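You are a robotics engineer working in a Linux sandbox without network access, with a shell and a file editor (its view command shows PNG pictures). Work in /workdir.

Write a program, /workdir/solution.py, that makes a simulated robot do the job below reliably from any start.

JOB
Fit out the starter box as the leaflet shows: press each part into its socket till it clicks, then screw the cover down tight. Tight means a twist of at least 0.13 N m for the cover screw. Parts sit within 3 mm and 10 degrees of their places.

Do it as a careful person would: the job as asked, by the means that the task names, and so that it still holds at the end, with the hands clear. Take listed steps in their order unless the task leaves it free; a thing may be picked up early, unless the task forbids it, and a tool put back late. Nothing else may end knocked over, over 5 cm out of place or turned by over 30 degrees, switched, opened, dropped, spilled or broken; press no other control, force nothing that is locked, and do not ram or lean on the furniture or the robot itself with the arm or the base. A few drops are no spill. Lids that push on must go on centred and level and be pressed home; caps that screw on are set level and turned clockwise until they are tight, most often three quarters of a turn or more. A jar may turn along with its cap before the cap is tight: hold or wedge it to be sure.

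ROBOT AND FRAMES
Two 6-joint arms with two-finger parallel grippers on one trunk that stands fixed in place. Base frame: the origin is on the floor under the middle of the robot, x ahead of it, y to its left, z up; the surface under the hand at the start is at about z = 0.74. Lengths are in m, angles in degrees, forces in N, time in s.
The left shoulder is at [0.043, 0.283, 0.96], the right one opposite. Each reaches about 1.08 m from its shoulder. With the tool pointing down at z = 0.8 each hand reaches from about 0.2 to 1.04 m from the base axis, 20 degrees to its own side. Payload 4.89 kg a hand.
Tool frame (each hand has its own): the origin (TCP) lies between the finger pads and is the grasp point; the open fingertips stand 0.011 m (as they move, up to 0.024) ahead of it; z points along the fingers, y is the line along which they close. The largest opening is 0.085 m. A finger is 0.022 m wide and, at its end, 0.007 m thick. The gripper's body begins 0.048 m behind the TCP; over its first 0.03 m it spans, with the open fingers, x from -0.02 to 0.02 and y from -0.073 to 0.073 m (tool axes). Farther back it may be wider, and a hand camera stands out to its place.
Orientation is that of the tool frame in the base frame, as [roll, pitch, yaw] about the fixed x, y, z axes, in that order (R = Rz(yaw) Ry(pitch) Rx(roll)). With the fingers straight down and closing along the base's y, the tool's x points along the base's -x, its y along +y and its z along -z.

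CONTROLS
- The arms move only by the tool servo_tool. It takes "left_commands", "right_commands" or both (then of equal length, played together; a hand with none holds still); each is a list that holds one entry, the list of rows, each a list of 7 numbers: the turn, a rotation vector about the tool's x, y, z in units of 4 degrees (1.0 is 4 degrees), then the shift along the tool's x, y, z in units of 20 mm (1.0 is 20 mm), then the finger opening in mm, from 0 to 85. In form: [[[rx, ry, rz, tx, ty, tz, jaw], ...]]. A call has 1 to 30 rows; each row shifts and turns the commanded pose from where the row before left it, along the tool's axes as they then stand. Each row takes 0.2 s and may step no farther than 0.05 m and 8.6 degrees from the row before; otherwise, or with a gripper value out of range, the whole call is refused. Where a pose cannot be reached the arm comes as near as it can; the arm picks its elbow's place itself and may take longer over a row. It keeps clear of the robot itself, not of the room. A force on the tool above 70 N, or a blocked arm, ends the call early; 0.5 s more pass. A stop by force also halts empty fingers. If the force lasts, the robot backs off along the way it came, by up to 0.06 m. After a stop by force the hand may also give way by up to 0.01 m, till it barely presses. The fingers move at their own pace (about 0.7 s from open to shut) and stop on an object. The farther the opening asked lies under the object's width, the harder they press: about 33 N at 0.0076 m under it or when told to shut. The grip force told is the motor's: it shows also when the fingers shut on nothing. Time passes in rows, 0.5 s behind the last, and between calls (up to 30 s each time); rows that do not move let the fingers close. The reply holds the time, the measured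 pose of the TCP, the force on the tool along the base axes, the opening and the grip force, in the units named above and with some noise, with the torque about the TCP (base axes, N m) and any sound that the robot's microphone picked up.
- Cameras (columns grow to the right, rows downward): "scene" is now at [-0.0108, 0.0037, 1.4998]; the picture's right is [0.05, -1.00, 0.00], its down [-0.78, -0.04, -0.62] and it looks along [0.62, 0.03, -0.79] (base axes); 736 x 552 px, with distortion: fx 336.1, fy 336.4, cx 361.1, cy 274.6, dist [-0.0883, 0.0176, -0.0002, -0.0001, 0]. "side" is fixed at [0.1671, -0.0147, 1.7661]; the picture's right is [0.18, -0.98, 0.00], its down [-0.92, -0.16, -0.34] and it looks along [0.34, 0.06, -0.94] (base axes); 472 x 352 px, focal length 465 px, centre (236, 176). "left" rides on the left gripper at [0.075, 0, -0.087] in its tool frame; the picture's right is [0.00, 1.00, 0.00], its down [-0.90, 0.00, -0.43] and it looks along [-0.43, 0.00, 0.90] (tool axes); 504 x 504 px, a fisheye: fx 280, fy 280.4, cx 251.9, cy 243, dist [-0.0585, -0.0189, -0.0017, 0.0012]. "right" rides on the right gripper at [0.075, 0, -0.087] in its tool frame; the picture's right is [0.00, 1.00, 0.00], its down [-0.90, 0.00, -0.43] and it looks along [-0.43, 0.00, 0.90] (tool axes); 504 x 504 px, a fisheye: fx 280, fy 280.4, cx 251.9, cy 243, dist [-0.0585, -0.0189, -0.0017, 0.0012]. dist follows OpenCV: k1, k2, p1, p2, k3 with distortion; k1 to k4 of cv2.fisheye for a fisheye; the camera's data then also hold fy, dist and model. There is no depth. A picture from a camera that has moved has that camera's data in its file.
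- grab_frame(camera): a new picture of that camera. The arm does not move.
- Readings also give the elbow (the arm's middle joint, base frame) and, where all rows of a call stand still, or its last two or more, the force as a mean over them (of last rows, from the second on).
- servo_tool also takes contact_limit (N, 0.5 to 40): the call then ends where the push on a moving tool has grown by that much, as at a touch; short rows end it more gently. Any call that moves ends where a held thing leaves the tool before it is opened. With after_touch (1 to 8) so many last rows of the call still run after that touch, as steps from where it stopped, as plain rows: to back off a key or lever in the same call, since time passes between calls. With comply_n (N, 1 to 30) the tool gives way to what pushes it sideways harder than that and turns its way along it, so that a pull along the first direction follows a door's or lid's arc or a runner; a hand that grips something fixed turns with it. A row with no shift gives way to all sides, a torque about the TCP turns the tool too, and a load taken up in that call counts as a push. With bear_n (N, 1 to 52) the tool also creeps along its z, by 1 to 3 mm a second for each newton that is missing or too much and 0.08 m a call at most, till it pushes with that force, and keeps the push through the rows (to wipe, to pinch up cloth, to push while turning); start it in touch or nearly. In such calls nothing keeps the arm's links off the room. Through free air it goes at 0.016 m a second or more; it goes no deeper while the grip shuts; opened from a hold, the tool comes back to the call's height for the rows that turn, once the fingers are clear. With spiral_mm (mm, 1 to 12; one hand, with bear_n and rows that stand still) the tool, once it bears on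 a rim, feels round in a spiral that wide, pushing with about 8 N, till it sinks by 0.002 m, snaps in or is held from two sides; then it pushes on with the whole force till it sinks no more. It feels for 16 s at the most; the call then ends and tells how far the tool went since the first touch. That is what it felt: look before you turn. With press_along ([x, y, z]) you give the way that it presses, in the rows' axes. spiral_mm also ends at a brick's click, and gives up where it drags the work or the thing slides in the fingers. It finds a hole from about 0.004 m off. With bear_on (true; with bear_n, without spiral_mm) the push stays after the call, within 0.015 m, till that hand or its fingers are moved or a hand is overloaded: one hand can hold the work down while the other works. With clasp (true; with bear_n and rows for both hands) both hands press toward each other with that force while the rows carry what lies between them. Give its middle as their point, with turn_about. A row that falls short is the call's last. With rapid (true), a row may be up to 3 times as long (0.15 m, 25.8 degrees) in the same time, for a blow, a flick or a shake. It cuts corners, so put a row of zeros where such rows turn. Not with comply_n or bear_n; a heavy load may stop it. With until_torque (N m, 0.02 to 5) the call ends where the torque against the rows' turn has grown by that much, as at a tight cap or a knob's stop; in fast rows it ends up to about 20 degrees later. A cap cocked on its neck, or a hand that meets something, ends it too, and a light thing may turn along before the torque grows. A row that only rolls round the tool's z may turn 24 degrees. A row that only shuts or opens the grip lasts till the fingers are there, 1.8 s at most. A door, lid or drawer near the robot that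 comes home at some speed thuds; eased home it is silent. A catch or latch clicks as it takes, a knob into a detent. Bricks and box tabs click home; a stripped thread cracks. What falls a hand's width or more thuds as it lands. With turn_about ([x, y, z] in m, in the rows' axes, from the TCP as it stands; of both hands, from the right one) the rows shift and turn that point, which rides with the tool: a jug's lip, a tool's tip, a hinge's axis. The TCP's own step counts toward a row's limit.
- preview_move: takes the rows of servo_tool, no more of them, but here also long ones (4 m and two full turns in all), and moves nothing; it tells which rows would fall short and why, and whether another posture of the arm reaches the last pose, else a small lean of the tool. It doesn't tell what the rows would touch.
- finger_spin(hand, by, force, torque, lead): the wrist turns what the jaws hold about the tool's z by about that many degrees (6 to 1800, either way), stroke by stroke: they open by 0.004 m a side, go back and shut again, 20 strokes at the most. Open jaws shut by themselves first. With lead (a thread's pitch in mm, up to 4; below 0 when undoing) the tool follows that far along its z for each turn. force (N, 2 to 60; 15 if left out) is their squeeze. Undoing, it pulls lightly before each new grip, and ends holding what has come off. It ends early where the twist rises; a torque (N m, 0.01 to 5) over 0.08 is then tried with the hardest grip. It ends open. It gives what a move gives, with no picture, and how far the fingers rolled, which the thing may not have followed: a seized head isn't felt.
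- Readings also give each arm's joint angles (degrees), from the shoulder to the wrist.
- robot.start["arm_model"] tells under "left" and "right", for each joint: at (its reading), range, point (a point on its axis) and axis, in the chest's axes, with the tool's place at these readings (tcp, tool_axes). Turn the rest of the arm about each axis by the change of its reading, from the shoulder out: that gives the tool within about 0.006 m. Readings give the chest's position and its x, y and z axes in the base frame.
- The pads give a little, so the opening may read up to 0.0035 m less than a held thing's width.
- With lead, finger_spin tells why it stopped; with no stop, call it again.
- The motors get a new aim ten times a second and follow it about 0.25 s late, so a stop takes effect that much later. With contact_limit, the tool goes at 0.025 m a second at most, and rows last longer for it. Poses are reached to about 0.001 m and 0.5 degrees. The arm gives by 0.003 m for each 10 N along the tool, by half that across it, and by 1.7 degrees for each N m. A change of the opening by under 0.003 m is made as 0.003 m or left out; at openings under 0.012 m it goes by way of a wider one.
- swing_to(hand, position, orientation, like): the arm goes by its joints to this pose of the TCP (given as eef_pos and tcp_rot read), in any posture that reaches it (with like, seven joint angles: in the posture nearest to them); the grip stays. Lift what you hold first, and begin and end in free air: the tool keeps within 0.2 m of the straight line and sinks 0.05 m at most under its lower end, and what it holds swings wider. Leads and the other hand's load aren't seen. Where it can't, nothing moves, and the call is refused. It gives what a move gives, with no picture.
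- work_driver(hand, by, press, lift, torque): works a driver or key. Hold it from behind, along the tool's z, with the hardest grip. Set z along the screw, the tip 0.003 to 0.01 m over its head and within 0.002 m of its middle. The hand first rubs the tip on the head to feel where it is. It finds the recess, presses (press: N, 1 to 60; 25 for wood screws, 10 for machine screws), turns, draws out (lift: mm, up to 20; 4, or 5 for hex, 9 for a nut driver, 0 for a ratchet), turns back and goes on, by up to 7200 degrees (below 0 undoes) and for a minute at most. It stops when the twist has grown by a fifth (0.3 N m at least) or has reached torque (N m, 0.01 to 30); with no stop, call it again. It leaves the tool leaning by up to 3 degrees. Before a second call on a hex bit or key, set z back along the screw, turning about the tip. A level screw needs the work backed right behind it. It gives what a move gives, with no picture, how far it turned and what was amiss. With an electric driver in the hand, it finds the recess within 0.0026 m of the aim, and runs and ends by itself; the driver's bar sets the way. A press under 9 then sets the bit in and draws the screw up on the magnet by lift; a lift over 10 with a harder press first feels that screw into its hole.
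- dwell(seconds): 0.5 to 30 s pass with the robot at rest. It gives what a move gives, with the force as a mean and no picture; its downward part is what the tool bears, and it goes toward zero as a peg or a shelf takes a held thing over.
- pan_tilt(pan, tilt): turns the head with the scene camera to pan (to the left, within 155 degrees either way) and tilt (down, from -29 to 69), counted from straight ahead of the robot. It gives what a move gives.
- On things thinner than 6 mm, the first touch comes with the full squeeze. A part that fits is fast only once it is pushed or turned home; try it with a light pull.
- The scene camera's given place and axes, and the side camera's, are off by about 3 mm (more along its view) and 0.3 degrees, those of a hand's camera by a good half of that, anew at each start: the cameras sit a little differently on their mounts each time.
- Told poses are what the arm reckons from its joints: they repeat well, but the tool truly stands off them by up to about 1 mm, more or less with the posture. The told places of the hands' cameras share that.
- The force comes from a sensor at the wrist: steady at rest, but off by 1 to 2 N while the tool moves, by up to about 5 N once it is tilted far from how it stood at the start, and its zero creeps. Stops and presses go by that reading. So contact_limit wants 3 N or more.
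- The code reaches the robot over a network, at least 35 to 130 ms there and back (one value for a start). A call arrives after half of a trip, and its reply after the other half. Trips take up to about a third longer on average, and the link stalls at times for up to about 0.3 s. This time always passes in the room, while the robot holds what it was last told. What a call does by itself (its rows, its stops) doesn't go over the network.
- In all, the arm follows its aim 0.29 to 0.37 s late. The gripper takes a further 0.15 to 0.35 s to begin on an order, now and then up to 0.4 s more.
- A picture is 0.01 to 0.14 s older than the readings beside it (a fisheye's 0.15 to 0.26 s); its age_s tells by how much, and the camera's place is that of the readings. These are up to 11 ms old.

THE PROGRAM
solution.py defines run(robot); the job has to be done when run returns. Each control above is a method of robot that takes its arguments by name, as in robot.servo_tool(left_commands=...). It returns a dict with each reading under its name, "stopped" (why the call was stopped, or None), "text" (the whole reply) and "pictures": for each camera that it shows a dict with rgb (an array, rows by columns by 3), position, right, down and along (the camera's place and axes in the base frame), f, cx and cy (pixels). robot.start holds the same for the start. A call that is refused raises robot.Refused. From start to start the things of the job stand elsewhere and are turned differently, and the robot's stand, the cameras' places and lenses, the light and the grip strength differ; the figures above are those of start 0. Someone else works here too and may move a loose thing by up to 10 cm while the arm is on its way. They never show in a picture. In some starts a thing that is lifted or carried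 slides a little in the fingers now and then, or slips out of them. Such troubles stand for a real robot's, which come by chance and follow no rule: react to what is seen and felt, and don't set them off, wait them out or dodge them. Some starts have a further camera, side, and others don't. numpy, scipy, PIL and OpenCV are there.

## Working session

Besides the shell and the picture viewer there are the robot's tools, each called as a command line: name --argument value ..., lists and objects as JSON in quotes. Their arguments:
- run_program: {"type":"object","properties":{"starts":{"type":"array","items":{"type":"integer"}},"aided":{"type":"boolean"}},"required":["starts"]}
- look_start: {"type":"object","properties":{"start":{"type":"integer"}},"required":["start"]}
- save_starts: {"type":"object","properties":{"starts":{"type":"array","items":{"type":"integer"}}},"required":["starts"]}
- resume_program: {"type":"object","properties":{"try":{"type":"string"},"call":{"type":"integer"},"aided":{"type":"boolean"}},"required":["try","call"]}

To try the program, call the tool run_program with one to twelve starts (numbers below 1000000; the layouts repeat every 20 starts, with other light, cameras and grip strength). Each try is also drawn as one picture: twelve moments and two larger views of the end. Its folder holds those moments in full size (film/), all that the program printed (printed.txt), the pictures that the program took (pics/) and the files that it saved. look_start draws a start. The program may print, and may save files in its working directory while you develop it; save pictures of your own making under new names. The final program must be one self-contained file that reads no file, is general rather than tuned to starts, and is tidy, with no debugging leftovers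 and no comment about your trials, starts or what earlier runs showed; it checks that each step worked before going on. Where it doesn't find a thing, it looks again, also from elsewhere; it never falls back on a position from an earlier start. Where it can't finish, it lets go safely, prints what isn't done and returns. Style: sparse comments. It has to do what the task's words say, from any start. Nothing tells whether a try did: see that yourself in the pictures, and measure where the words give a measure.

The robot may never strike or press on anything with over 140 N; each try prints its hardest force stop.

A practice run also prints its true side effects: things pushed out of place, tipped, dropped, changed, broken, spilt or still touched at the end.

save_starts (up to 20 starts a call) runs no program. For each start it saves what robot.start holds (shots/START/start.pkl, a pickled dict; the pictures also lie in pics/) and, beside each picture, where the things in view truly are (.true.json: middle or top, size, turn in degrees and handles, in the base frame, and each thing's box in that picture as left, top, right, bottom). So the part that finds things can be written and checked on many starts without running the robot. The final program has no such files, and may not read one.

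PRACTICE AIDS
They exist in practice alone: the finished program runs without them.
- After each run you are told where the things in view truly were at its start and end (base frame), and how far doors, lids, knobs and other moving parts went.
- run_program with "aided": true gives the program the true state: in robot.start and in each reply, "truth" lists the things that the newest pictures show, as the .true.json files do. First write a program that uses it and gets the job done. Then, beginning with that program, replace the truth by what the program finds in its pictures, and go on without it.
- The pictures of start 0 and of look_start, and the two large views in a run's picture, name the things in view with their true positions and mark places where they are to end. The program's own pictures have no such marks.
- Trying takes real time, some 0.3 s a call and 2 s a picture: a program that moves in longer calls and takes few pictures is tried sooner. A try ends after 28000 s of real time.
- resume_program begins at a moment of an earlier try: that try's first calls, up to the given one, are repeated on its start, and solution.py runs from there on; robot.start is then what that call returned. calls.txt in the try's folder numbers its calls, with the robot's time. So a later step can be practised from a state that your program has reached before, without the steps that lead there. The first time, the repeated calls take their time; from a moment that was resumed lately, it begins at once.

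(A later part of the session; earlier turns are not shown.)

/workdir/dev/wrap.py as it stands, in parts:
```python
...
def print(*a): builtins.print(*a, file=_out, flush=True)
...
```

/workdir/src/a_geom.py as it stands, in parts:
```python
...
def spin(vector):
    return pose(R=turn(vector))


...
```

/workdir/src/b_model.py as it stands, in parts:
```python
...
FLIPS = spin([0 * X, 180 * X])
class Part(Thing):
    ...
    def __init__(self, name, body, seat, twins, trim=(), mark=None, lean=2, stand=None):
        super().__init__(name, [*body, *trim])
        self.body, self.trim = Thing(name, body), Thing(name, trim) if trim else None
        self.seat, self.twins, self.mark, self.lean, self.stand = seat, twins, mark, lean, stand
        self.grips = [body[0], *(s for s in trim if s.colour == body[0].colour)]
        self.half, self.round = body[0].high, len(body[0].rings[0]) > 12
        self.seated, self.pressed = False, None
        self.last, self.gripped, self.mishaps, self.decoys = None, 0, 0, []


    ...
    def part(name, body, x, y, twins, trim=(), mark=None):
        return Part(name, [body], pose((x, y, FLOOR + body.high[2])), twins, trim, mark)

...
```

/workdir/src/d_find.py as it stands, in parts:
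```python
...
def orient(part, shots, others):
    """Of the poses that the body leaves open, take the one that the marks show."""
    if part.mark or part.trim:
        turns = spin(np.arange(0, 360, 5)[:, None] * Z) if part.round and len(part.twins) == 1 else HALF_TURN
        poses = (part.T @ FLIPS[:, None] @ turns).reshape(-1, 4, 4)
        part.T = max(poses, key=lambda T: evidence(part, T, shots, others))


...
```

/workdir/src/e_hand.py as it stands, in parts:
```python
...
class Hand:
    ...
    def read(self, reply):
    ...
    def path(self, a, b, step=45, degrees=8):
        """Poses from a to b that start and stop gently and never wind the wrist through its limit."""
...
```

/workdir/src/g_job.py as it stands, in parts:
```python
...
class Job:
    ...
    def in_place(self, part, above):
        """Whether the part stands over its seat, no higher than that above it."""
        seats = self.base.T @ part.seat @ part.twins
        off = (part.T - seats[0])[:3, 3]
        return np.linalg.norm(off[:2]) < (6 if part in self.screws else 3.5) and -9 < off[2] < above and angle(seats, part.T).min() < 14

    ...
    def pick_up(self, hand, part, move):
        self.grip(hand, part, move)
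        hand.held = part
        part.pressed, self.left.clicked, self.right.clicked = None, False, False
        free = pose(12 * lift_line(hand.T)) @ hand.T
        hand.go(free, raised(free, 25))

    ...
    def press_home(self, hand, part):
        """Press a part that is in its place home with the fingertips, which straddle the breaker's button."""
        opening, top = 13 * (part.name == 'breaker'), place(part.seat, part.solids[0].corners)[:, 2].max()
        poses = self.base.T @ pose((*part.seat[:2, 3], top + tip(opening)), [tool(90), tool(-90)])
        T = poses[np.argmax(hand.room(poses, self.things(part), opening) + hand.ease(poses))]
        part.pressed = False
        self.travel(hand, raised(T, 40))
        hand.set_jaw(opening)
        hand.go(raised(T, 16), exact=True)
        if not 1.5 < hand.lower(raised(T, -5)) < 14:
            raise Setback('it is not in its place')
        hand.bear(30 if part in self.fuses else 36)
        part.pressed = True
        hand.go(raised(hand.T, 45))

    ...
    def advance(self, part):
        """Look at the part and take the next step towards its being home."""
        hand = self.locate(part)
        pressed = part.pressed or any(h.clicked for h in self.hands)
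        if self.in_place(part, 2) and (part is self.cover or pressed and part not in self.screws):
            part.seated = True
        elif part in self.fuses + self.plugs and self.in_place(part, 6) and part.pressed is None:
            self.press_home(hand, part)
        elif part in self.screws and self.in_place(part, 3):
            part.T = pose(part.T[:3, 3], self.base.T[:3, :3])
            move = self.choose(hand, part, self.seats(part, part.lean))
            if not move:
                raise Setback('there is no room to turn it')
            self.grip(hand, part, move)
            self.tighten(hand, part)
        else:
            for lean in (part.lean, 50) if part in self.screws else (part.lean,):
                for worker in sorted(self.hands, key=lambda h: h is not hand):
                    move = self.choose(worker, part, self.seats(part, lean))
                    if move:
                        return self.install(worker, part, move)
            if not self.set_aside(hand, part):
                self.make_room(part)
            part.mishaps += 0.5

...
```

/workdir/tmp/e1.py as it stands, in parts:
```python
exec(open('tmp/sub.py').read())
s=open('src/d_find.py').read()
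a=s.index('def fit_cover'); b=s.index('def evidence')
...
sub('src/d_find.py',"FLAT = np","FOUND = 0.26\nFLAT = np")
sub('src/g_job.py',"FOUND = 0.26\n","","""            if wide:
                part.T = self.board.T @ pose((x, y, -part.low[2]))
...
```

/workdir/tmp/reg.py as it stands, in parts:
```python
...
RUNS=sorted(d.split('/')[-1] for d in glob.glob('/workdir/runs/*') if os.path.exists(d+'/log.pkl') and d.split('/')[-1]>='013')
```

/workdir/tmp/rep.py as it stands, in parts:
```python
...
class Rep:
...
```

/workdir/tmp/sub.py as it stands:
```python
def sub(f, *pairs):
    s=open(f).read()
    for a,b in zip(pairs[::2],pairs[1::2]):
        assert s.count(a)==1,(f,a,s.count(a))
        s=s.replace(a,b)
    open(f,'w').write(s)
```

```bash
cd /workdir && sed -n 63,72p runs/016_start10/log.txt | cut -c1-180; echo; sed -n 81,104p runs/016_start10/log.txt | cut -c1-200; echo; sed -n 60,70p runs/016_start17/log.txt | cut -c1-180; echo; sed -n 91,103p runs/016_start15/log.txt | cut -c1-180
```

```text
  t832 #74 bring_in high 6.6 (1s)
      t840 r [-35.    9.6  48.3] F[0.2 0.2 1.1] w20.0 | stopped in row 6 (right hand): it sank and bears again, or i | snap
  t842 #74 install SEATED (1s)
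  t863 #78 identify breaker n4 True q0.40 ev-2.57 [ 177.5 -281.4   -9.1] up[-0.  1. -0.] err[ 3.1  4.  -0.7] tilt 90/90 (2s)
  t863 #78 choose w30 merit 19.5 tilt 30>60 up[0. 0. 1.] hold[0. 0. 0.] room 1.1 5.5 (1s)
breaker: the grip missed
  t900 #83 identify breaker n4 True q0.43 ev5.21 [ 178.2 -285.7   -8.9] up[-0. -1.  0.] err[ 0.7 -0.7 -0.5] tilt 90/90 (1s)
  t900 #83 choose w30 merit 17.2 tilt 30>60 up[0. 0. 1.] hold[ 0.  -3.7  5.6] room 0.8 6.0 (1s)
  t922 #84 grip right w30.0 (0s)
      t938 r [-175.1  -96.4   14. ] F[ 0.6 -0.4 -2.5] w30.0 | stopped in row 16 (right hand): TOUCH; the commanded pose no | 

  t1031 #94 identify air switch n4 False q0.03 ev0.00 none (2s)
  t1048 #98 identify air switch n4 True q0.65 ev12.12 [  41.1 -173.9   12.6] up[-0. -0.  1.] err[ 1.5  0.1 -2. ] tilt 0/0 (4s)
  t1070 #102 identify air switch n4 True q0.49 ev9.60 [  40.7 -174.    13.8] up[ 0. -0.  1.] err[ 1.1  0.  -0.7] tilt 0/0 (4s)
  t1070 #102 choose w40 merit 6.6 tilt 0>0 up[0. 0. 1.] hold[ 0. -0. -3.] room 6.0 1.0 (0s)
  t1096 #103 grip right w39.2 (0s)
  t1102 #104 follow_base [0.1 0.1 0. ] tilt 0.0 | ['[ 68.2  33.1 120.1] up[-0.  0.  1.] err[ 0.8 -0.5 -1.4] tilt 0/0'] (0s)
      t1112 r [29.8  9.3 55. ] F[-0.4 -0.6  0.9] w39.2 | stopped in row 10 (right hand): TOUCH; the commanded pose no | 
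  t1112 #104 bring_in high 8.4 (1s)
      t1116 r [30.5  9.4 47.4] F[-0.9 -1.9  2.4] w39.2 | stopped in row 6 (right hand): it sank and bears again, or i | 
  t1155 #108 follow_base [0.2 0.1 0.1] tilt 0.2 | [] (5s)
  t1155 #108 install NOT SEATED (19s)
  t1189 #112 identify air switch n4 True q0.42 ev11.03 [31.3  9.6 27.5] up[-0.1  0.   1. ] err[ 0.8 -0.7 -1.6] tilt 5/5 (5s)
      t1207 r [30.1 10.  67.4] F[-0.3  0.1  1.1] w0.0 | stopped in row 8 (right hand): TOUCH; the commanded pose now | 
  t1230 #116 identify air switch n4 True q0.41 ev10.48 [31.2  9.7 27.5] up[-0.1  0.   1. ] err[ 0.7 -0.6 -1.5] tilt 6/6 (5s)
  t1230 #116 choose w40 merit 6.6 tilt 6>0 up[0. 0. 1.] hold[ 0.  0. -3.] room 1.1 1.0 (0s)
  t1252 #117 grip right w39.6 (0s)
  t1256 #118 follow_base [ 0.  -0.1  0.1] tilt 0.2 | ['[ 69.5 -12.2 120.3] up[ 0. -0.  1.] err[ 1.1  0.3 -1.3] tilt 0/4'] (0s)
      t1266 r [29.9 10.2 55.2] F[-0.2 -0.1  1.8] w39.6 | stopped in row 9 (right hand): TOUCH; the commanded pose now | 
  t1266 #118 bring_in high 9.3 (1s)
      t1270 r [30.   9.7 46.3] F[-1.2 -0.6  1.6] w39.6 | stopped in row 6 (right hand): it sank and bears again, or i | snap
  t1273 #118 install SEATED (1s)
  t1294 #122 identify capacitor n4 True q0.42 ev0.64 [ 168.2 -350.4    0.3] up[-0. -1.  0.] err[ 0.6  0.  -0.3] tilt 90/90 (1s)
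  t1294 #122 choose w34 merit 21.6 tilt 30>60 up[0. 0. 1.] hold[ 0.1  4.7 11.1] room 4.2 6.0 (2s)
  t1312 #123 grip right w33.2 (0s)

  t769 #69 bring_in high 1.7 (1s)
      t776 r [-33.2   8.7  48.5] F[-0.2  0.3  1.6] w20.0 | stopped in row 6 (right hand): it sank and bears again, or i | snap
  t779 #69 install SEATED (1s)
  t800 #73 identify breaker n4 True q0.42 ev-0.96 [  68.4 -142.5    7.9] up[-0.  1.  0.] err[-2.2  4.3  0.3] tilt 90/90 (2s)
  t800 #73 choose w30 merit 19.7 tilt 30>60 up[0. 0. 1.] hold[ 0.   1.5 -2.6] room 1.9 2.9 (1s)
breaker: the grip missed
  t850 #78 identify breaker n4 True q0.41 ev6.44 [  67.2 -140.7    8.2] up[0. 1. 0.] err[ 0.7 -0.6  0.6] tilt 90/90 (1s)
  t850 #78 choose w30 merit 22.5 tilt 30>60 up[0. 0. 1.] hold[0.  1.3 0.8] room 4.0 6.0 (1s)
  t866 #79 grip right w30.0 (0s)
      t882 r [-174.6  -98.3   12.4] F[ 2.3 -1.9  0.4] w30.0 | stopped in row 16 (right hand): TOUCH; the commanded pose no | 
  t906 #83 identify breaker n4 True q0.47 ev9.71 [-174.3 -120.    -2.2] up[0. 0. 1.] err[ 0.7 -0.7  0.3] tilt 0/0 (1s)

  t1118 #101 identify capacitor n4 True q0.39 ev5.21 [-175.3 -121.1    8.5] up[-0. -0.  1.] err[-0.9  0.5 -0.3] tilt 0/0 (1s)
  t1118 #101 choose w34 merit 12.3 tilt 0>0 up[0. 0. 1.] hold[ 0.  0. -9.] room 6.0 6.0 (4s)
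  t1147 #102 grip right w33.7 (0s)
      t1149 r [-175.4 -121.2   59.5] F[ 0.3 -0.1  0.1] w0.0 | stopped in row 4 (right hand): the held thing left the tool; | 
capacitor: it slipped out of the fingers
  t1171 #105 identify capacitor n3 True q0.20 ev0.00 [-368.1 -118.8   72.1] up[-0.4 -0.9 -0.2] err[-193.6    0.7   63.3] tilt 104/0 (13s)
  t1171 #105 identify capacitor n0 False q0.20 ev0.00 none (0s)
  t1203 #108 identify capacitor n3 False q0.30 ev0.00 none (13s)
  t1238 #112 identify capacitor n4 True q0.12 ev4.37 [-175.1 -119.8   10.1] up[ 0. -0.  1.] err[-0.7 -0.2  1.3] tilt 0/0 (17s)
  t1274 #116 identify capacitor n4 True q0.36 ev4.22 [-175.1 -119.9    8.4] up[0. 0. 1.] err[-0.7 -0.3 -0.4] tilt 0/0 (1s)
  t1274 #116 choose w34 merit 13.1 tilt 0>0 up[0. 0. 1.] hold[ 0.  0. -9.] room 6.0 6.0 (4s)
  t1295 #117 grip right w34.0 (0s)
  t1312 #118 follow_base [0.1 0.2 0. ] tilt 0.0 | ['[ -1.1  96.7 131.5] up[-0.  0.  1.] err[-0.8  0.4 -0.3] tilt 0/0'] (0s)
```

```bash
cd /workdir && python - <<'E'
import sys; sys.path.insert(0,'tmp')
from sub import sub
sub('src/b_model.py','self.seated, self.pressed = False, None','self.seated = self.pressed = False')
sub('src/g_job.py','        part.pressed, self.left.clicked, self.right.clicked = None, False, False','        part.pressed = self.left.clicked = self.right.clicked = False',
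'and part.pressed is None:','and not part.pressed:',
'''        part.pressed = True
''','',
'''        part.pressed = False
        self.travel''','''        part.pressed = True
        self.travel''',
'''        pressed = part.pressed or any(h.clicked for h in self.hands)
        if self.in_place(part, 2) and (part is self.cover or pressed and part not in self.screws):''',
'''        clicked = part not in self.screws and any(h.clicked for h in self.hands)
        if self.in_place(part, 2) and (clicked or part is self.cover):''')
sub('src/d_find.py','''        poses = (part.T @ FLIPS[:, None] @ turns).reshape(-1, 4, 4)
''','''        ends = spin(np.arange(0, 360, 90)[:, None] * Y) if part.half[0] == part.half[2] else FLIPS
        poses = (part.T @ ends[:, None] @ turns).reshape(-1, 4, 4)
''')
E
for f in runs/01[3456]*/log.txt; do grep -B1 -A12 "slipped" $f | awk -v f=${f:5:11} '/left the tool/{match($0,/\[[^]]*\]/); a=substr($0,RSTART,RLENGTH)} /slipped/{n=$0; sub(/:.*/,"",n); w=1} w&&/identify.*True/{match($0,/\[[^]]*\]/); b=substr($0,RSTART,RLENGTH)} w&&/choose/{print f,n,a,"->",b; w=0; a=""}'; done
cat > tmp/t42.py <<'E'
exec(open('/workdir/tmp/reg.py').read())
for run in RUNS:
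    r=Rep(run); o=[]
    for e in r.events:
        if e[0]=='identify' and e[1][0]==6 and e[3]['T'][9] is not None:
            T=e[3]['T'][9]; ts=[t for t in r.pics[e[3]['n']-1]['truth'] if t['name']=='air switch']
            if ts and T[2,2]>0.99: o.append('%.1f'%((np.degrees(np.arctan2(T[1,0],T[0,0]))-ts[0]['yaw']+90+90)%180-90))
    print(run,' '.join(o))
E
python tmp/t42.py
```

```text
013_start0/ fuse [  20.  -286.2  126.6] -> [  22.7 -306.7   13.7]
013_start3/ fuse [-33.3 -16.4 127.4] -> [-30.4 -43.9  27.4]
014_start6/ green jumper [-148.8 -114.6   51.5] -> [-184.8 -164.8   -5. ]
014_start6/ red jumper [-175.   -99.2   42.9] -> [-225.2 -155.   -10.2]
014_start7/ fuse [-13.6  58.4  88.9] -> [-15.3  57.5  22.9]
014_start7/ yellow jumper [-175.4 -119.4   47.6] -> [-175.4 -119.1   -6.5]
014_start7/ surge module [-174.9 -119.4   71.8] -> [-204.7 -119.4    1.4]
015_start11 fuse [   9.3 -195.7  127.7] -> [  15.2 -223.2    7.1]
015_start11 green jumper [  5.8 -45.  128.6] -> [-193.6  -75.2   -9.9]
015_start11 relay [-174.5 -119.6   46.3] -> [-168.  -144.4   -5.6]
015_start12 fuse [-38.2  87.5 126.7] -> [-41.6  64.7  26.7]
015_start12 yellow jumper [-173.9 -120.   227.6] -> [-140.8 -169.5   -9.7]
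015_start12 relay  -> [-161.4 -136.    -6. ]
015_start15 yellow jumper [-155.1  -99.6   65.9] -> [-163.9 -106.6   -4.8]
015_start15 red jumper [-175.6 -119.9   56.8] -> [-175.9 -120.    -4.8]
015_start15 breaker [-36.  -82.9 263.3] -> [-41.1 145.7  43.1]
015_start16 green jumper [-143.4 -101.2   46.3] -> [-145.4  -85.9  -10.3]
015_start16 green jumper [-152.8  -98.9   47.3] -> [-140.1 -114.6  -10.3]
015_start16 yellow jumper [-147.3 -173.8   47.5] -> [-135.5 -156.5  -10. ]
015_start16 relay [  43.2 -282.    68.4] -> [  78.6 -308.6   10.9]
015_start16 relay [-174.  -102.5   55.7] -> [-149.9  -88.6    0.8]
015_start16 relay [-175.2 -116.9  231.3] -> [-181.7 -242.6   -0.1]
016_start14 screw [ -1.   96.1 196.8] -> [ -1.4 123.1  98.3]
016_start15 capacitor [-175.4 -121.2   59.5] -> [-175.1 -119.9    8.4]
013_start0 1.4 0.5
013_start1 0.7
013_start2 -1.1
013_start3 1.7 1.9 -2.7 0.5
014_start4 -1.0
014_start5 1.1
014_start6 -0.4
014_start7 2.4
014_start8 -71.4 0.1
014_start9 -1.4
015_start11 0.9 1.4
015_start12 -1.1
015_start13 -2.4
015_start15 -1.4 1.0 0.8
015_start16 1.0
016_start10 1.5 2.1 -0.1 0.4
016_start13 
016_start14 -1.5
016_start15 1.1
016_start17 -0.8
```

```bash
cd /workdir && for f in runs/01[456]*/log.txt; do echo -n "${f:5:11} "; awk '/choose w40/{w=1} w&&/bring_in|sank|snap|install/{s=$0; sub(/F\[.*w[0-9.]+ /,"",s); sub(/stopped in row.*is?h? \|/,"SP",s); sub(/stopped in row.*or i/,"SP",s); gsub(/ +/," ",s); sub(/#[0-9]+ /,"",s); sub(/\([0-9]+s\)/,"",s); printf "%s;",s} /install/{w=0}' $f | cut -c1-330; echo; done | grep -v '^$'
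```

```text
014_start4/  t844 bring_in high 8.8 ; t847 r [32.1 10.1 51.1] | SP ; t849 r [32. 10.9 49.3] | | snap; t854 install SEATED ;
014_start5/  t875 bring_in high 12.7 ; t880 r [31.2 10.6 52.5] | SP ; t882 r [31. 10.8 49.3] | | snap; t887 install SEATED ;
014_start6/  t1011 bring_in high 7.5 ; t1015 r [30.4 10.3 49.1] | SP snap; t1018 install SEATED ;
014_start7/  t1292 bring_in high 8.3 ; t1296 l [31.9 8.5 50.3] | SP snap; t1298 install SEATED ;
014_start8/  t983 bring_in high 6.2 ; t1024 install NOT SEATED ; t1083 bring_in high 8.8 ; t1086 r [29.9 11.1 48.9] | SP snap; t1089 install SEATED ;
014_start9/  t1143 bring_in high 8.5 ; t1147 r [31.2 10.2 46.6] | SP snap; t1149 install SEATED ;
015_start10 
015_start11  t1478 bring_in high 8.1 ; t1483 r [31.8 8.7 46.2] | SP ; t1508 install NOT SEATED ; t1568 bring_in high 8.7 ; t1574 r [29.8 9.3 46.2] | SP snap; t1577 install SEATED ;
015_start12  t1142 bring_in high 8.7 ; t1146 r [29.6 9.6 45.5] | SP snap; t1149 install SEATED ;
015_start13  t1274 bring_in high 9.5 ; t1277 r [31.6 10.4 47.7] | SP ; t1280 r [31. 10.9 45.5] | | snap; t1285 install SEATED ;
015_start14 
015_start15  t2268 bring_in high 12.4 ; t2280 r [34.6 10.1 51.9] | SP ; t2297 r [34.3 9.2 50. ] | | snap; t2389 bring_in high 14.7 ; t2402 r [34.4 12.2 55.1] | SP ; t2498 bring_in high 13.6 ; t2506 r [30.1 10.5 51.6] | SP snap; t2509 install SEATED ;
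015_start16  t1338 bring_in high 8.2 ; t1342 r [30.5 9.6 45.4] | SP snap; t1345 install SEATED ;
015_start17 
016_start10  t1112 bring_in high 8.4 ; t1116 r [30.5 9.4 47.4] | SP ; t1155 install NOT SEATED ; t1266 bring_in high 9.3 ; t1270 r [30. 9.7 46.3] | SP snap; t1273 install SEATED ;
016_start13  t1120 bring_in high 7.9 ; t1124 r [29.3 9.2 45.2] | SP snap; t1126 install SEATED ;
016_start14  t952 bring_in high 9.2 ; t957 r [30.7 10.5 45.3] | SP snap; t960 install SEATED ;
016_start15  t1032 bring_in high 8.9 ; t1036 r [31.3 10.9 45.8] | SP snap; t1038 install SEATED ;
016_start17  t1017 bring_in high 9.3 ; t1020 r [29.9 9.9 46.8] | SP snap; t1023 install SEATED ;
```

```bash
cd /workdir && bash build.sh && python -c "import ast;ast.parse(open('solution.py').read())" && wc -l src/*.py solution.py && cat build.sh && cat dev/wrap.py
```

```text
1616 solution.py
   209 src/a_geom.py
   114 src/b_model.py
   245 src/c_vision.py
   176 src/d_find.py
   175 src/e_hand.py
    84 src/f_plan.py
   525 src/g_job.py
  1616 solution.py
  3144 total
cd /workdir; cat src/*.py > solution.py; [ "$1" = final ] || cat dev/wrap.py $1 >> solution.py; python -c "import ast;ast.parse(open('solution.py').read())"; wc -l solution.py


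# ================================================================ DEV ONLY
import pickle, time, traceback, builtins
_out = open('log.txt', 'w')
def print(*a): builtins.print(*a, file=_out, flush=True)
np.set_printoptions(linewidth=200, suppress=True, precision=1)
LOG = {'pics': [], 'truth': {}, 'job': None, 'events': []}
NAMES = {'fuse': 'cartridge fuse', 'breaker': 'overload breaker', 'capacitor': 'start capacitor', 'relay': 'start relay', 'cover': 'starter cover', 'screw': 'cover screw', 'base': 'starter base'}
_read, _picture = Hand.read, Hand.picture
def _note(reply):
    if reply.get('truth'): LOG['truth'] = reply['truth']
    LOG['t'] = reply.get('time') or LOG.get('t', 0)
def read(self, reply):
    _read(self, reply); _note(reply)
    self.heard = str(reply.get('heard') or ''); self.force = np.array(reply[self.side + '_wrist_force']); LOG['text'] = reply.get('text')
    if self.stopped or self.heard:
        print('      t%.0f %s %s F%s w%.1f | %s | %s' % (LOG['t'], self.side[0], LOG['job'].local(self.T) if LOG['job'] and LOG['job'].board.T is not None else '', self.force, self.width, (self.stopped or '').replace('the force on the tool changed by as much as was asked', 'TOUCH').replace('stopped at row', '')[:60], self.heard))
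def picture(self):
    o = self.robot.grab_frame(camera=self.side); _note(o); p = o['pictures'][self.side]
    LOG['pics'].append(dict(p, rgb=cv2.imencode('.png', p['rgb'])[1], truth=o.get('truth'), tool=self.T, jaw=self.jaw, side=self.side, held=self.held and self.held.name, hold=self.hold)); return p
Hand.read, Hand.picture = read, picture
def against(part):
    if part.T is None: return 'none'
    s = '%s up%s' % (LOG['job'].local(part.T), np.round(part.T[2, :3], 1))
    c = np.vstack([x.corners for x in part.solids]); c = place(part.T, [(c.min(0) + c.max(0)) / 2])[0]
    ts = [t for t in LOG['truth'] if t['name'] == NAMES.get(part.name, part.name)]
    if ts:
        t = min(ts, key=lambda t: np.linalg.norm(np.array(t['centre']) * 1000 - c))
        s += ' err%s tilt %.0f/%s' % (c - np.array(t['centre']) * 1000, np.degrees(np.arccos(np.clip(part.T[2, 2], -1, 1))), t.get('tilt'))
    return s
def state():
    j = LOG['job']
    return dict(T={i: t.T for i, t in enumerate([j.board, j.base, j.leaflet] + j.parts)}, seated=[p.seated for p in j.parts], cloth=[(c.solids[0].rings, c.T) for c in j.cloth],
                cams=[(h.camera.mount, h.camera.gain) for h in j.hands], n=len(LOG['pics']), hands=[h.T for h in j.hands])
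def traced(name, show):
    old = getattr(Job, name)
    def new(self, *a, **k):
        LOG['job'] = self; t0 = time.process_time(); before = state()
        try:
            r = old(self, *a, **k)
        finally:
            LOG['events'].append((name, [self.parts.index(x) for x in a if isinstance(x, Part)], before, state()))
        if r is not None or name != 'choose': print('  t%.0f #%d %s %s (%.0fs)' % (LOG.get('t', 0), len(LOG['pics']), name, show(self, r, *a), time.process_time() - t0)); return r
    setattr(Job, name, new)
def _tilt(T): return np.degrees(np.arccos(np.clip(-T[2, 2], -1, 1)))
_fit = fit
def fit(part, *a):
    LOG['q'] = q = _fit(part, *a); return q
traced('find_base', lambda j, r, h: '%s mount %s %s' % (j.base.T[:3, 3], h.camera.mount[:3, 3], [np.array(t['centre']) * 1000 for t in LOG['truth'] if t['name'] == 'starter base']))
traced('survey', lambda j, r: 'lost %s cloth %s' % ([p.name for p in j.parts if p.T is None], [j.local(c.T) for c in j.cloth]))
traced('identify', lambda j, r, p, shots, *a: '%s n%d %s q%.2f ev%.2f %s' % (p.name, len(shots), r, LOG.get('q', 0), evidence(p, p.T, shots, j.things(p)) if r and p is not j.cover else 0, against(p)))
traced('choose', lambda j, m, h, p, g: m and 'w%d merit %.1f tilt %.0f>%.0f up%s hold%s room %.1f %.1f' % (m.width, m.merit, _tilt(p.T @ m.hold), _tilt(m.goal @ m.hold), m.goal[2, :3], m.hold[:3, 3] + tip(m.width) * m.hold[:3, 2], pick_room(h, p, j.things(p), p.T @ m.hold, m.width, 2.5), h.room(m.goal @ m.hold, j.things(p), m.width, 2)))
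traced('grip', lambda j, r, h, p, m: '%s w%.1f' % (h.side, h.width))
traced('follow_base', lambda j, r, *s: '%s tilt %.1f | %s' % (j.local(j.base.T), np.degrees(np.arccos(min(1, j.base.T[2, 2]))), [against(h.held) for h in j.hands if h.held]))
traced('bring_in', lambda j, r, h, p, g: 'high %.1f' % r)
traced('install', lambda j, r, h, p, g: 'SEATED' if p.seated else 'NOT SEATED' if p in j.fuses + j.plugs else '')
traced('inspect', lambda j, r: '')
_missing = Job.missing
def missing(self, part, shots):
    r = _missing(self, part, shots); m = match(part.body, shots, self.things(part))
    if m is not None and m < 0.35: print('MISSING' if r else '  weak', part.name, '%.2f' % m, against(part))
    return r
Job.missing = missing
_hold = Hand.check_hold
def check_hold(self, picture):
    before = self.held.T
    try: _hold(self, picture)
    finally:
      if np.abs(self.held.T - before).max() > 0.01: print('SLID', self.held.name, (self.held.T - before)[:3, 3], '%.1f' % angle(self.held.T, before))
Hand.check_hold = check_hold
_fit_cover = fit_cover
def fit_cover(*a):
    LOG['q'] = q = _fit_cover(*a); return q
_work = Job.work
def work(self):
    try: _work(self)
    except Exception:
        print(traceback.format_exc()[-1500:]); raise
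Job.work = work
class Setback(Exception):
    def __init__(self, why):
        super().__init__(why + (' :: ' + str(LOG.get('text'))[:600].replace('\n', ' ') if 'short' in why else ''))
_run = run
def run(robot):
    _run(robot)
    pickle.dump((LOG['pics'], LOG['events'], {k: v for k, v in robot.start.items() if k != 'pictures'}), open('log.pkl', 'wb'))
    builtins.print('seated', ''.join('x' if p.seated else '-' for p in LOG['job'].parts))
```

```bash
cd /workdir && cat src/g_job.py
```

```text
# ---------------------------------------------------------------- the job

SPARE_SPOTS = [(-175, y) for y in (-120, -30, -210, 60, -300, 150)]
SEARCH_SPOTS = [(25, -60), (25, -330), (-170, -60), (-170, -330), (25, 245), (-170, 245)]
SLIDE = 20
TWIST = 0.18


class Job:
    def __init__(self, robot):
        self.robot = robot
        self.hands = self.left, self.right = Hand(robot, 'left'), Hand(robot, 'right')
        self.board, self.base = Thing('board', board_solids()), Thing('base', base_solids())
        self.leaflet, self.trunk = Thing('leaflet', leaflet_solids()), Thing('trunk', [box(400, 500, 0, 1300)], np.eye(4))
        self.fuses, self.plugs, self.cover, self.screws = fuses(), plugs(), cover(), screws()
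        self.parts, self.cloth = [*self.fuses, *self.plugs, self.cover, *self.screws], []

    def things(self, *without):
        everything = (self.board, self.base, self.leaflet, self.trunk, *self.cloth, *self.parts)
        return [t for t in everything if t.T is not None and t not in without]

    def local(self, T):
        return (inv(self.board.T) @ T)[:3, 3]

    # moving about

    def travel(self, hand, T, exact=False):
        """Go to the pose by the lowest way that is clear, even if what is held slides down."""
        things, start, ways = self.things(hand.held, self.trunk), hand.T, []
        width = hand.held.gripped if hand.held else round(hand.jaw)
        for height in (None, *(max(start[2, 3], T[2, 3]) + np.arange(0, 200, 20))):
            a, b = (start, T) if height is None else (raised(U, height - U[2, 3]) for U in (start, T))
            poses = np.array([a, *hand.path(a, b, 25, 12)])
            room = hand.room(poses, things, width, most=12).min()
            if hand.held:
                load = place(poses @ inv(hand.hold), hand.held.shell())
                room = min(room, gap(things, load, 12).min(), gap(things, load - SLIDE * Z, 12).min())
            ways.append((room - 0.2 * len(ways), [T] if height is None else [a, b, T]))
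            if room >= 10:
                break
        hand.go(*max(ways, key=lambda way: way[0])[1], exact=exact)

    def turn_to(self, hand):
        """Park the other hand, so that this one has the bench to itself."""
        for other in self.hands:
            if other is not hand and not other.parked():
                self.travel(other, other.home)
        return hand

    def nearer(self, point):
        """The hand for work at that point: the right one where it reaches with ease."""
        far = np.linalg.norm((point - self.right.root)[:2]) > 800 or (point - self.board.T[:3, 3])[1] > 80
        return self.left if far and point[1] > 0 else self.right

    # looking

    def look(self, hand, choices):
        """A list with the shot from the first of these poses that can be taken up; empty if there is none."""
        for T in choices:
            if hand.ease(T) > 0 and hand.room(T, self.things(), WIDE, most=12) >= 10:
                hand.set_jaw(WIDE)
                self.travel(hand, T)
                return [Shot(hand.picture(), hand.camera, True)]
        return []

    def look_from(self, hand, stations):
        """Shots with the camera at these places over the board: x, y, z, heading, tilt."""
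        shots = []
        for *at, heading, tilt in stations:
            poses = [self.board.T @ pose(at - R @ LENS + (-back, 0, back / 2), R)
                     for back in (0, 40, 80) for R in [tool(heading, tilt)]]
            shots += self.look(hand, poses)
        return shots

    def overview(self, hand, x, y):
        return self.look_from(hand, [(x, y + 100, 250, -90, 0), (x + 65, y, 250, 0, 0), (x - 135, y, 250, 0, 0), (x, y - 100, 250, 90, 0)])

    def base_views(self, hand):
        return self.look_from(hand, [(0, -30, 190, 90, 0), (-110, 0, 170, 0, -20), (0, 0, 190, 0, 25), (0, 40, 190, -90, 0)])

    def close_ups(self, hand, part):
        """Shots from four sides, two of them facing the ends of a part that lies."""
        target, others = part.T[:3, 3], self.things(part)
        axis = part.T[:3, 2] if abs(part.T[2, 2]) < 0.8 else part.T[:3, 0] + part.T[:3, 1]
        points = place(part.T, part.solids[0].corners * 0.8)

        def choices(heading):
            for tilt, distance in ((-20, 165), (-20, 200), (-5, 170), (-5, 210), (10, 200), (10, 250)):
                for aside in (0, 25, -25):
                    R = tool(heading + aside, tilt)
                    eye = target - distance * R @ turn(-31 * Y) @ Z
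                    if hidden(others, points, eye).mean() < 0.6:
                        yield pose(eye - R @ LENS, R)

        headings = np.degrees(np.arctan2(axis[1], axis[0])) + np.arange(0, 360, 90)
        twists = np.array([hand.twist(pose(target, tool(h))) for h in headings])
        order = np.argsort(twists if hand.twist(hand.T) < 0 else -twists)
        return [shot for k in order for shot in self.look(hand, choices(headings[k]))]

    def area(self, x0, x1, y0, y1, heights, step=6):
        x, y, z = self.board.T[:3, 3]
        return x + np.arange(x0, x1, step), y + np.arange(y0, y1, step), z + np.array(heights)

    def find_board(self):
        for hand in self.hands:
            hand.go(hand.home)
        level = self.right.root[2] - 220
        for aim in (None, (0, 55), (20, 50), (-20, 50)):
            if aim:
                self.robot.pan_tilt(pan=aim[0], tilt=aim[1])
            shots = [Shot(self.robot.grab_frame(camera='scene')['pictures']['scene'], Camera())]
            balance(shots, grid(np.arange(260, 380, 10), np.arange(-200, 200, 20), [level]), [], 'table')
            self.board.T = pose((600, 50, level - TABLE))
            if scan(self.board, shots, (160, 260, 18), 20) > 0.3 and filling(self.board, shots[0], [])[1] > 0.4:
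                self.leaflet.T = self.board.T @ pose((290, 0, TABLE))
                scan(self.leaflet, shots, (45, 135, 12), 15)
                return
        raise Setback('the board was not found')

    def find_base(self, hand):
        """Find the base from several sides, which also shows how the hand's camera sits."""
        for _ in range(3):
            shots = self.base_views(hand)
            wood = place(self.board.T, np.vstack([grid(np.arange(85, 130, 8), np.arange(-150, 150, 10), [0]),
                                                  grid(np.arange(-30, 80, 8), [-160, -140, 140, 160], [0])]))
            balance(shots, wood, self.things(), 'wood')
            self.base.T, hand.camera.mount = self.board.T, np.eye(4)
            scan(self.base, shots, (35, 35, 6), 7, np.array([1, 1, 1, 0, 0, 1]))
            if calibrate(self.base, shots) > 0.45:
                self.board.T = self.base.T
                return shots
        raise Setback('the base was not found')

    def survey(self):
        self.find_board()
        self.find_base(self.left)
        self.cover.last = self.board.T @ pose(self.cover.stand - self.cover.low[2] * Z)
        self.identify(self.cover, self.overview(self.left, *self.cover.stand[:2]), wide=True)
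        near = self.find_base(self.turn_to(self.right))
        shots = self.overview(self.right, 25, -60) + self.overview(self.right, 25, -330)
        self.leaflet.T = raised(self.leaflet.T, self.board.T[2, 3] + TABLE - self.leaflet.T[2, 3])
        scan(self.leaflet, near + shots, (30, 30, 6), 10)
        for part, at in zip(self.fuses, CRADLES):
            part.T = self.board.T @ pose((*at, 11), turn(90 * Y))
        for part in self.screws:
            part.T = self.board.T @ pose(part.stand - part.low[2] * Z)
        for part in sorted(self.plugs, key=lambda p: p.solids[0].colour in ('white', 'black', 'grey')):
            part.last = self.board.T @ pose((25, -250, 0))
            if search(part, shots, self.things(part), self.area(-260, 260, -480, 300, range(-9, 30, 9))) < 0.3:
                part.T = None
        self.cloth = heaps(shots, self.things(), self.area(-300, 320, -680, -300, [TABLE + 8], 5), 45)

    def identify(self, part, shots, wide=False):
        """Work out the part's pose from shots of where it was last, or with wide of anywhere near. Returns whether it is there."""
        others = self.things(part)
        part.last = part.last if part.T is None else part.T
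        x, y, _ = self.local(part.last)
        if len(shots) < 2:
            good = False
        elif part is self.cover:
            start = self.board.T @ pose((x, y, -part.low[2]))
            good = (search_cover(part, shots, others, start) if wide else fit_cover(part, shots, others)) > FOUND
        else:
            if wide:
                good = search(part, shots, others, self.area(x - 190, x + 190, y - 190, y + 190, range(-9, 100, 9))) > 0.3
            else:
                good = fit(part, shots, others, part.last[:3, 3], part.last) > FOUND
            if good:
                orient(part, shots, others)
                if part in self.screws and part.T[2, 2] < -0.8 and self.over_hole(part):
                    part.T = part.T @ FLIPS[1]
                settle(part, shots, others)
        if not good:
            part.T = None
        return good

    def over_hole(self, screw):
        """Whether the screw's knob is over a holder or a post, where its shaft can't be seen."""
        holes = np.vstack([place(self.board.T, [(*at, 0) for at in HOLDERS]), place(self.base.T, [(*at, 0) for at in HOLES])])
        return np.linalg.norm((holes - screw.T[:3, 3])[:, :2], axis=1).min() < 5

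    def loose_near(self, part, reach):
        """The other loose parts within reach of this one, the nearest first."""
        def distance(other):
            return gap([other], part.T[None, :3, 3], reach)[0]

        loose = [p for p in self.things(part) if p in self.parts and not p.seated]
        return sorted((p for p in loose if distance(p) < reach), key=distance)

    def missing(self, part, shots):
        """Whether the shots show the part's place without it."""
        part.body.T = part.T
        seen = match(part.body, shots, self.things(part))
        return seen is not None and seen < 0.22

    def hunt(self, part, origin):
        """Look for a part that is not where it was: round there first, then all over the bench."""
        for x, y in [self.local(origin)[:2], *SEARCH_SPOTS]:
            part.last = pose(place(self.board.T, [(x, y, 0)])[0], origin[:3, :3])
            shots = self.overview(self.turn_to(self.nearer(part.last[:3, 3])), x, y)
            if len(shots) > 1 and self.identify(part, shots, wide=True):
                return
        part.last, part.decoys = origin, []
        raise Setback('it was not found')

    def locate(self, part):
        """Get the part's exact pose, and check that its neighbours are still in their places. Returns the hand for it."""
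        origin = part.last if part.T is None else part.T
        for _ in range(5):
            hunted = part.T is None
            if hunted:
                self.hunt(part, origin)
            hand = self.turn_to(self.nearer(part.T[:3, 3]))
            shots = self.close_ups(hand, part)
            if not self.identify(part, shots):
                part.decoys += [part.last[:3, 3]] * hunted
            elif np.linalg.norm((part.T - part.last)[:3, 3]) < 25:
                for other in self.loose_near(part, 130):
                    if other is not self.cover and self.missing(other, shots):
                        self.identify(other, shots, wide=True)
                return hand
        part.last = origin
        raise Setback('it could not be made out')

    def in_place(self, part, above):
        """Whether the part stands over its seat, no higher than that above it."""
        seats = self.base.T @ part.seat @ part.twins
        off = (part.T - seats[0])[:3, 3]
        return np.linalg.norm(off[:2]) < (6 if part in self.screws else 3.5) and -9 < off[2] < above and angle(seats, part.T).min() < 14

    # handling

    def seats(self, part, lean):
        poses = part.seat @ part.twins

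        def goals(R):
            upright = -poses[:, 2, :3] @ R[:, 2] > np.cos(np.radians(lean))
            return self.base.T @ poses[upright], np.zeros(upright.sum())

        return goals

    def rests(self, part):
        """Places to put the part down: upright on its stand or the free table if that can be done, else lying across the robot."""
        spots = place(self.board.T, [(x, y, TABLE) for x, y in SPARE_SPOTS])
        room = gap(self.things(part, self.board, self.trunk), spots + 10 * Z, 70)
        spot = spots[np.argmax(room - 0.01 * np.arange(len(spots)))]
        stand = place(self.board.T, [part.stand])[0] if part.stand else spot

        def goals(R):
            y, poses, merits = R[:, 1], [], []
            crosswise = abs(y[2]) < 0.5
            sides = [np.cross(y, Z), np.cross(Z, y)] if crosswise else [part.T[2, :3]] if part.round else [X, -X, Y, -Y]
            ways = [(Z, stand, 12)] if crosswise and part not in self.fuses else []
            closings = [Y, -Y]
            if part is not self.cover:
                ways = ways + [(-Z, spot, -12)] * len(ways) + [(unit(u - (u @ y) * y), spot, 0) for u in sides]
                closings += [X, -X]
            for up, at, merit in ways:
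                for closing in closings if R[:, 2] @ up < -0.45 else ():
                    turned = np.c_[np.cross(closing, Z), closing, Z] @ np.c_[np.cross(y, up), y, up].T
                    poses.append(pose(at - (part.corners @ up).min() * Z, turned))
                    merits.append(merit + 3 * abs(turned[1, 2]) + 0.3 * abs(closing[0]))
            return np.array(poses), np.array(merits)

        return goals

    def choose(self, hand, part, goals):
        """The best move; the fingers may brush a cloth if there is no other way."""
        move = plan(hand, part, self.things(part), goals)
        if not move and gap(self.cloth, part.T[None, :3, 3], 60) < 60:
            move = plan(hand, part, self.things(part, *self.cloth), goals)
        return move

    def check_unmoved(self, part, shot):
        body, others = part.body, self.things(part)
        body.T = part.T
        if filling(body, shot, others)[0] > 0.4:
            share = refine(body, [shot], others, FLAT * 3, (5, 4, 3, 2))
            least = 0.15 if filling(body, shot, others)[1] > 0.22 else 0.4
            if np.linalg.norm((body.T - part.T)[:3, 3]) > 4 or share < least:
                raise Setback('it has been moved')

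    def grip(self, hand, part, move):
        pick = part.T @ move.hold
        line = lift_line(pick)
        hovers = [pose(height * line) @ pick for height in (45, 60, 80, 110, 140)]
        shots = self.look(self.turn_to(hand), hovers)
        if shots:
            self.check_unmoved(part, shots[0])
        opening = move.width + 2 * widest(lambda s: pick_room(hand, part, self.things(part, *self.cloth), pick, move.width, s))
        hand.set_jaw(opening)
        if not shots:
            self.travel(hand, hovers[0])
        hand.go(pose(35 * line) @ pick, exact=True)
        if hand.lower(pick, 6) > 2.5:
            raise Setback('something is in the way of the fingers')
        if hand.stopped:
            hand.go(raised(hand.T, 1))
        hand.set_jaw(0)
        if abs(hand.width - move.width + 1) > 3:
            hand.set_jaw(opening)
            raise Setback('the grip missed')
        hand.hold, part.gripped = move.hold @ pose((inv(pick) @ hand.T)[:3, 3] * (1, 0, 1)), move.width

    def pick_up(self, hand, part, move):
        self.grip(hand, part, move)
        hand.held = part
        part.pressed = self.left.clicked = self.right.clicked = False
        free = pose(12 * lift_line(hand.T)) @ hand.T
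        hand.go(free, raised(free, 25))

    def let_go(self, hand):
        part, hand.held = hand.held, None
        hand.set_jaw(part.gripped + 2 * widest(lambda s: hand.room(hand.T, self.things(part), part.gripped, s)))
        hand.go(pose(45 * lift_line(hand.T)) @ hand.T)

    def set_down(self, hand, goal):
        put = goal @ hand.hold
        self.travel(hand, raised(put, 35))
        hand.lower(raised(put, -8), 3)
        self.let_go(hand)

    def set_aside(self, hand, part):
        """Put the part on the free table, upright if possible. Returns whether there was a way to."""
        move = self.choose(hand, part, self.rests(part))
        if move:
            self.pick_up(hand, part, move)
            self.set_down(hand, move.goal)
        return bool(move)

    def make_room(self, part):
        for other in self.loose_near(part, 70):
            if other is not self.cover and self.set_aside(self.locate(other), other):
                return
        raise Setback('there is no room to grip it')

    def follow_base(self, shots, spread, guesses=()):
        """The base has some play in its frame: fit it anew, and what is seated in it goes along."""
        before, others = self.base.T, self.things(self.base, self.board)
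        results = [(0.3, before)]
        for self.base.T in (before, *guesses):
            results.append((refine(self.base, shots, others, spread, (4, 3, 2, 2)), self.base.T))
        self.base.T = max(results, key=lambda r: r[0])[1]
        for part in self.parts:
            if part.seated:
                part.T = self.base.T @ inv(before) @ part.T

    def review_base(self, hand):
        """Look the base over from all sides, as it may have ridden up on its frame. Returns the shots."""
        shots, probe = self.base_views(self.turn_to(hand)), Thing('base', self.base.solids, self.base.T)
        scan(probe, shots, (14, 14, 3), 7, np.ones(6))
        self.follow_base(shots, [2, 2, 2, 1, 1, 1], nudged(probe.T, RNG.normal(size=(16, 6)) * np.linspace(0, 1.2, 16)[:, None]))
        return shots

    def bring_in(self, hand, part, goal):
        """Lower the held part into its place till it touches. Returns how far short of home that is."""
        seat = inv(self.base.T) @ goal
        heights = np.arange(0, 120, 2.0)
        clear = gap(self.things(part), place(raised(goal, heights[:, None]), part.shell())).min(1) > 4
        entry = heights[np.flatnonzero(~clear).max(initial=0) + 1]
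        if part is not self.cover:
            self.travel(hand, raised(goal @ hand.hold, entry + 78) @ pose(-45 * X))
            picture = hand.picture()
            hand.check_hold(picture)
            self.follow_base([Shot(picture, hand.camera, False)], [1.5, 1.5, 0, 0, 0, 0.7])
        put = self.base.T @ seat @ hand.hold
        self.travel(hand, raised(put, entry + 25))
        hand.go(raised(put, entry + 10), exact=True)
        return hand.lower(raised(put, -7)) - 7

    def press_home(self, hand, part):
        """Press a part that is in its place home with the fingertips, which straddle the breaker's button."""
        opening, top = 13 * (part.name == 'breaker'), place(part.seat, part.solids[0].corners)[:, 2].max()
        poses = self.base.T @ pose((*part.seat[:2, 3], top + tip(opening)), [tool(90), tool(-90)])
        T = poses[np.argmax(hand.room(poses, self.things(part), opening) + hand.ease(poses))]
        part.pressed = True
        self.travel(hand, raised(T, 40))
        hand.set_jaw(opening)
        hand.go(raised(T, 16), exact=True)
        if not 1.5 < hand.lower(raised(T, -5)) < 14:
            raise Setback('it is not in its place')
        hand.bear(30 if part in self.fuses else 36)
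        hand.go(raised(hand.T, 45))

    def press_plug(self, hand, part):
        """Feel the held plug into its socket and press it home. A round one is also turned till its key finds the slot."""
        hand.bear(25, spiral_mm=3)
        start = part.T
        for twist in (0, 2.5, -2.5, 5, -5) if part.round and len(part.twins) == 1 else (0,):
            if not hand.clicked:
                if twist:
                    free = raised(start, 2)
                    lifted, turned = pose(free[:3, 3], part.T[:3, :3]), nudged(free, np.r_[0, 0, 0, twist * Z])
                    hand.run([T @ hand.hold for T in (lifted, lifted, pose(free[:3, 3], start[:3, :3]), turned, turned)])
                hand.bear(30 if twist else 36)

    def install(self, hand, part, move):
        self.pick_up(hand, part, move)
        high = self.bring_in(hand, part, move.goal)
        if part in self.plugs:
            self.press_plug(hand, part)
        elif high > 2.5 or part in self.screws:
            hand.bear(10, spiral_mm=3)
        if part in self.screws and hand.T[:3, 2] @ self.base.T[:3, 2] < -0.998 and self.in_place(part, 2.5):
            return self.tighten(hand, part)
        self.let_go(hand)
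        if part in self.fuses and not hand.clicked:
            self.press_home(hand, part)
        if part in self.fuses + self.plugs:
            if hand.clicked:
                part.seated, part.T = True, move.goal
            else:
                self.review_base(hand)

    def tighten(self, hand, screw):
        """Turn the gripped screw down till the twist is reached, give it a last firm turn, and see that it has sunk."""
        hand.held, hand.jaw = None, screw.gripped + 11
        screw.T = home = raised(self.base.T @ screw.seat, -5)
        for _ in range(4):
            hand.read(self.robot.finger_spin(hand=hand.side, by=1800, force=15, torque=TWIST, lead=0.8))
            if hand.stopped:
                break
        tight = 'twist' in (hand.stopped or '')
        if tight:
            stroke = hand.T @ spin(np.arange(-20, 1, 4)[:, None] * Z)
            hand.run(stroke[::-1])
            hand.set_jaw(0)
            hand.run(stroke, until_torque=0.3)
            hand.set_jaw(screw.gripped + 11)
        hand.go(raised(hand.T, 45))
        if tight:
            shots = self.close_ups(hand, screw)
            there = not self.missing(screw, shots)
            if self.in_place(screw, -2.5) if self.identify(screw, shots) else there:
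                screw.seated, screw.T = True, home

    def advance(self, part):
        """Look at the part and take the next step towards its being home."""
        hand = self.locate(part)
        clicked = part not in self.screws and any(h.clicked for h in self.hands)
        if self.in_place(part, 2) and (clicked or part is self.cover):
            part.seated = True
        elif part in self.fuses + self.plugs and self.in_place(part, 6) and not part.pressed:
            self.press_home(hand, part)
        elif part in self.screws and self.in_place(part, 3):
            part.T = pose(part.T[:3, 3], self.base.T[:3, :3])
            move = self.choose(hand, part, self.seats(part, part.lean))
            if not move:
                raise Setback('there is no room to turn it')
            self.grip(hand, part, move)
            self.tighten(hand, part)
        else:
            for lean in (part.lean, 50) if part in self.screws else (part.lean,):
                for worker in sorted(self.hands, key=lambda h: h is not hand):
                    move = self.choose(worker, part, self.seats(part, lean))
                    if move:
                        return self.install(worker, part, move)
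            if not self.set_aside(hand, part):
                self.make_room(part)
            part.mishaps += 0.5

    def recover(self):
        """Get the hands free and empty."""
        for hand in self.hands:
            if hand.held and (hand.clicked or self.in_place(hand.held, 3)):
                self.let_go(hand)
            elif self.local(hand.T)[2] < 140:
                hand.go(raised(hand.T, 40))
            if hand.held:
                places, merits = self.rests(hand.held)(hand.hold[:3, :3])
                try:
                    self.set_down(hand, places[np.argmax(merits + 20 * np.minimum(hand.ease(places @ hand.hold), 0.2))])
                finally:
                    if hand.held:
                        self.let_go(hand)

    def fit_in(self, part):
        upset = self.left.clicked = self.right.clicked = False
        for _ in range(20):
            try:
                if upset:
                    self.recover()
                upset = False
                self.advance(part)
                if part.seated:
                    return
            except (Setback, self.robot.Refused) as why:
                print(f'{part.name}: {why}')
                upset, part.mishaps = True, part.mishaps + 1
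        raise Setback(f'the {part.name} could not be put in')

    def inspect(self):
        """Look the fitted base over before it is covered."""
        shots = self.review_base(self.left)
        for part in self.fuses + self.plugs:
            if self.missing(part, shots):
                self.locate(part)
                if not self.in_place(part, 3):
                    part.seated = False
                    self.fit_in(part)

    def work(self):
        self.survey()
        for part in self.parts:
            if part is self.cover:
                self.inspect()
            self.fit_in(part)


def run(robot):
    job = Job(robot)
    try:
        job.work()
        job.turn_to(None)
    except Exception as why:
        print(f'Stopped: {why}')
        try:
            job.recover()
            job.turn_to(None)
        except Exception as why:
            print(f'The hands could not be cleared: {why}')
    undone = [part.name for part in job.parts if not part.seated]
    print('Not done: ' + ', '.join(undone) if undone else 'All parts are in and the cover is screwed down.')
```

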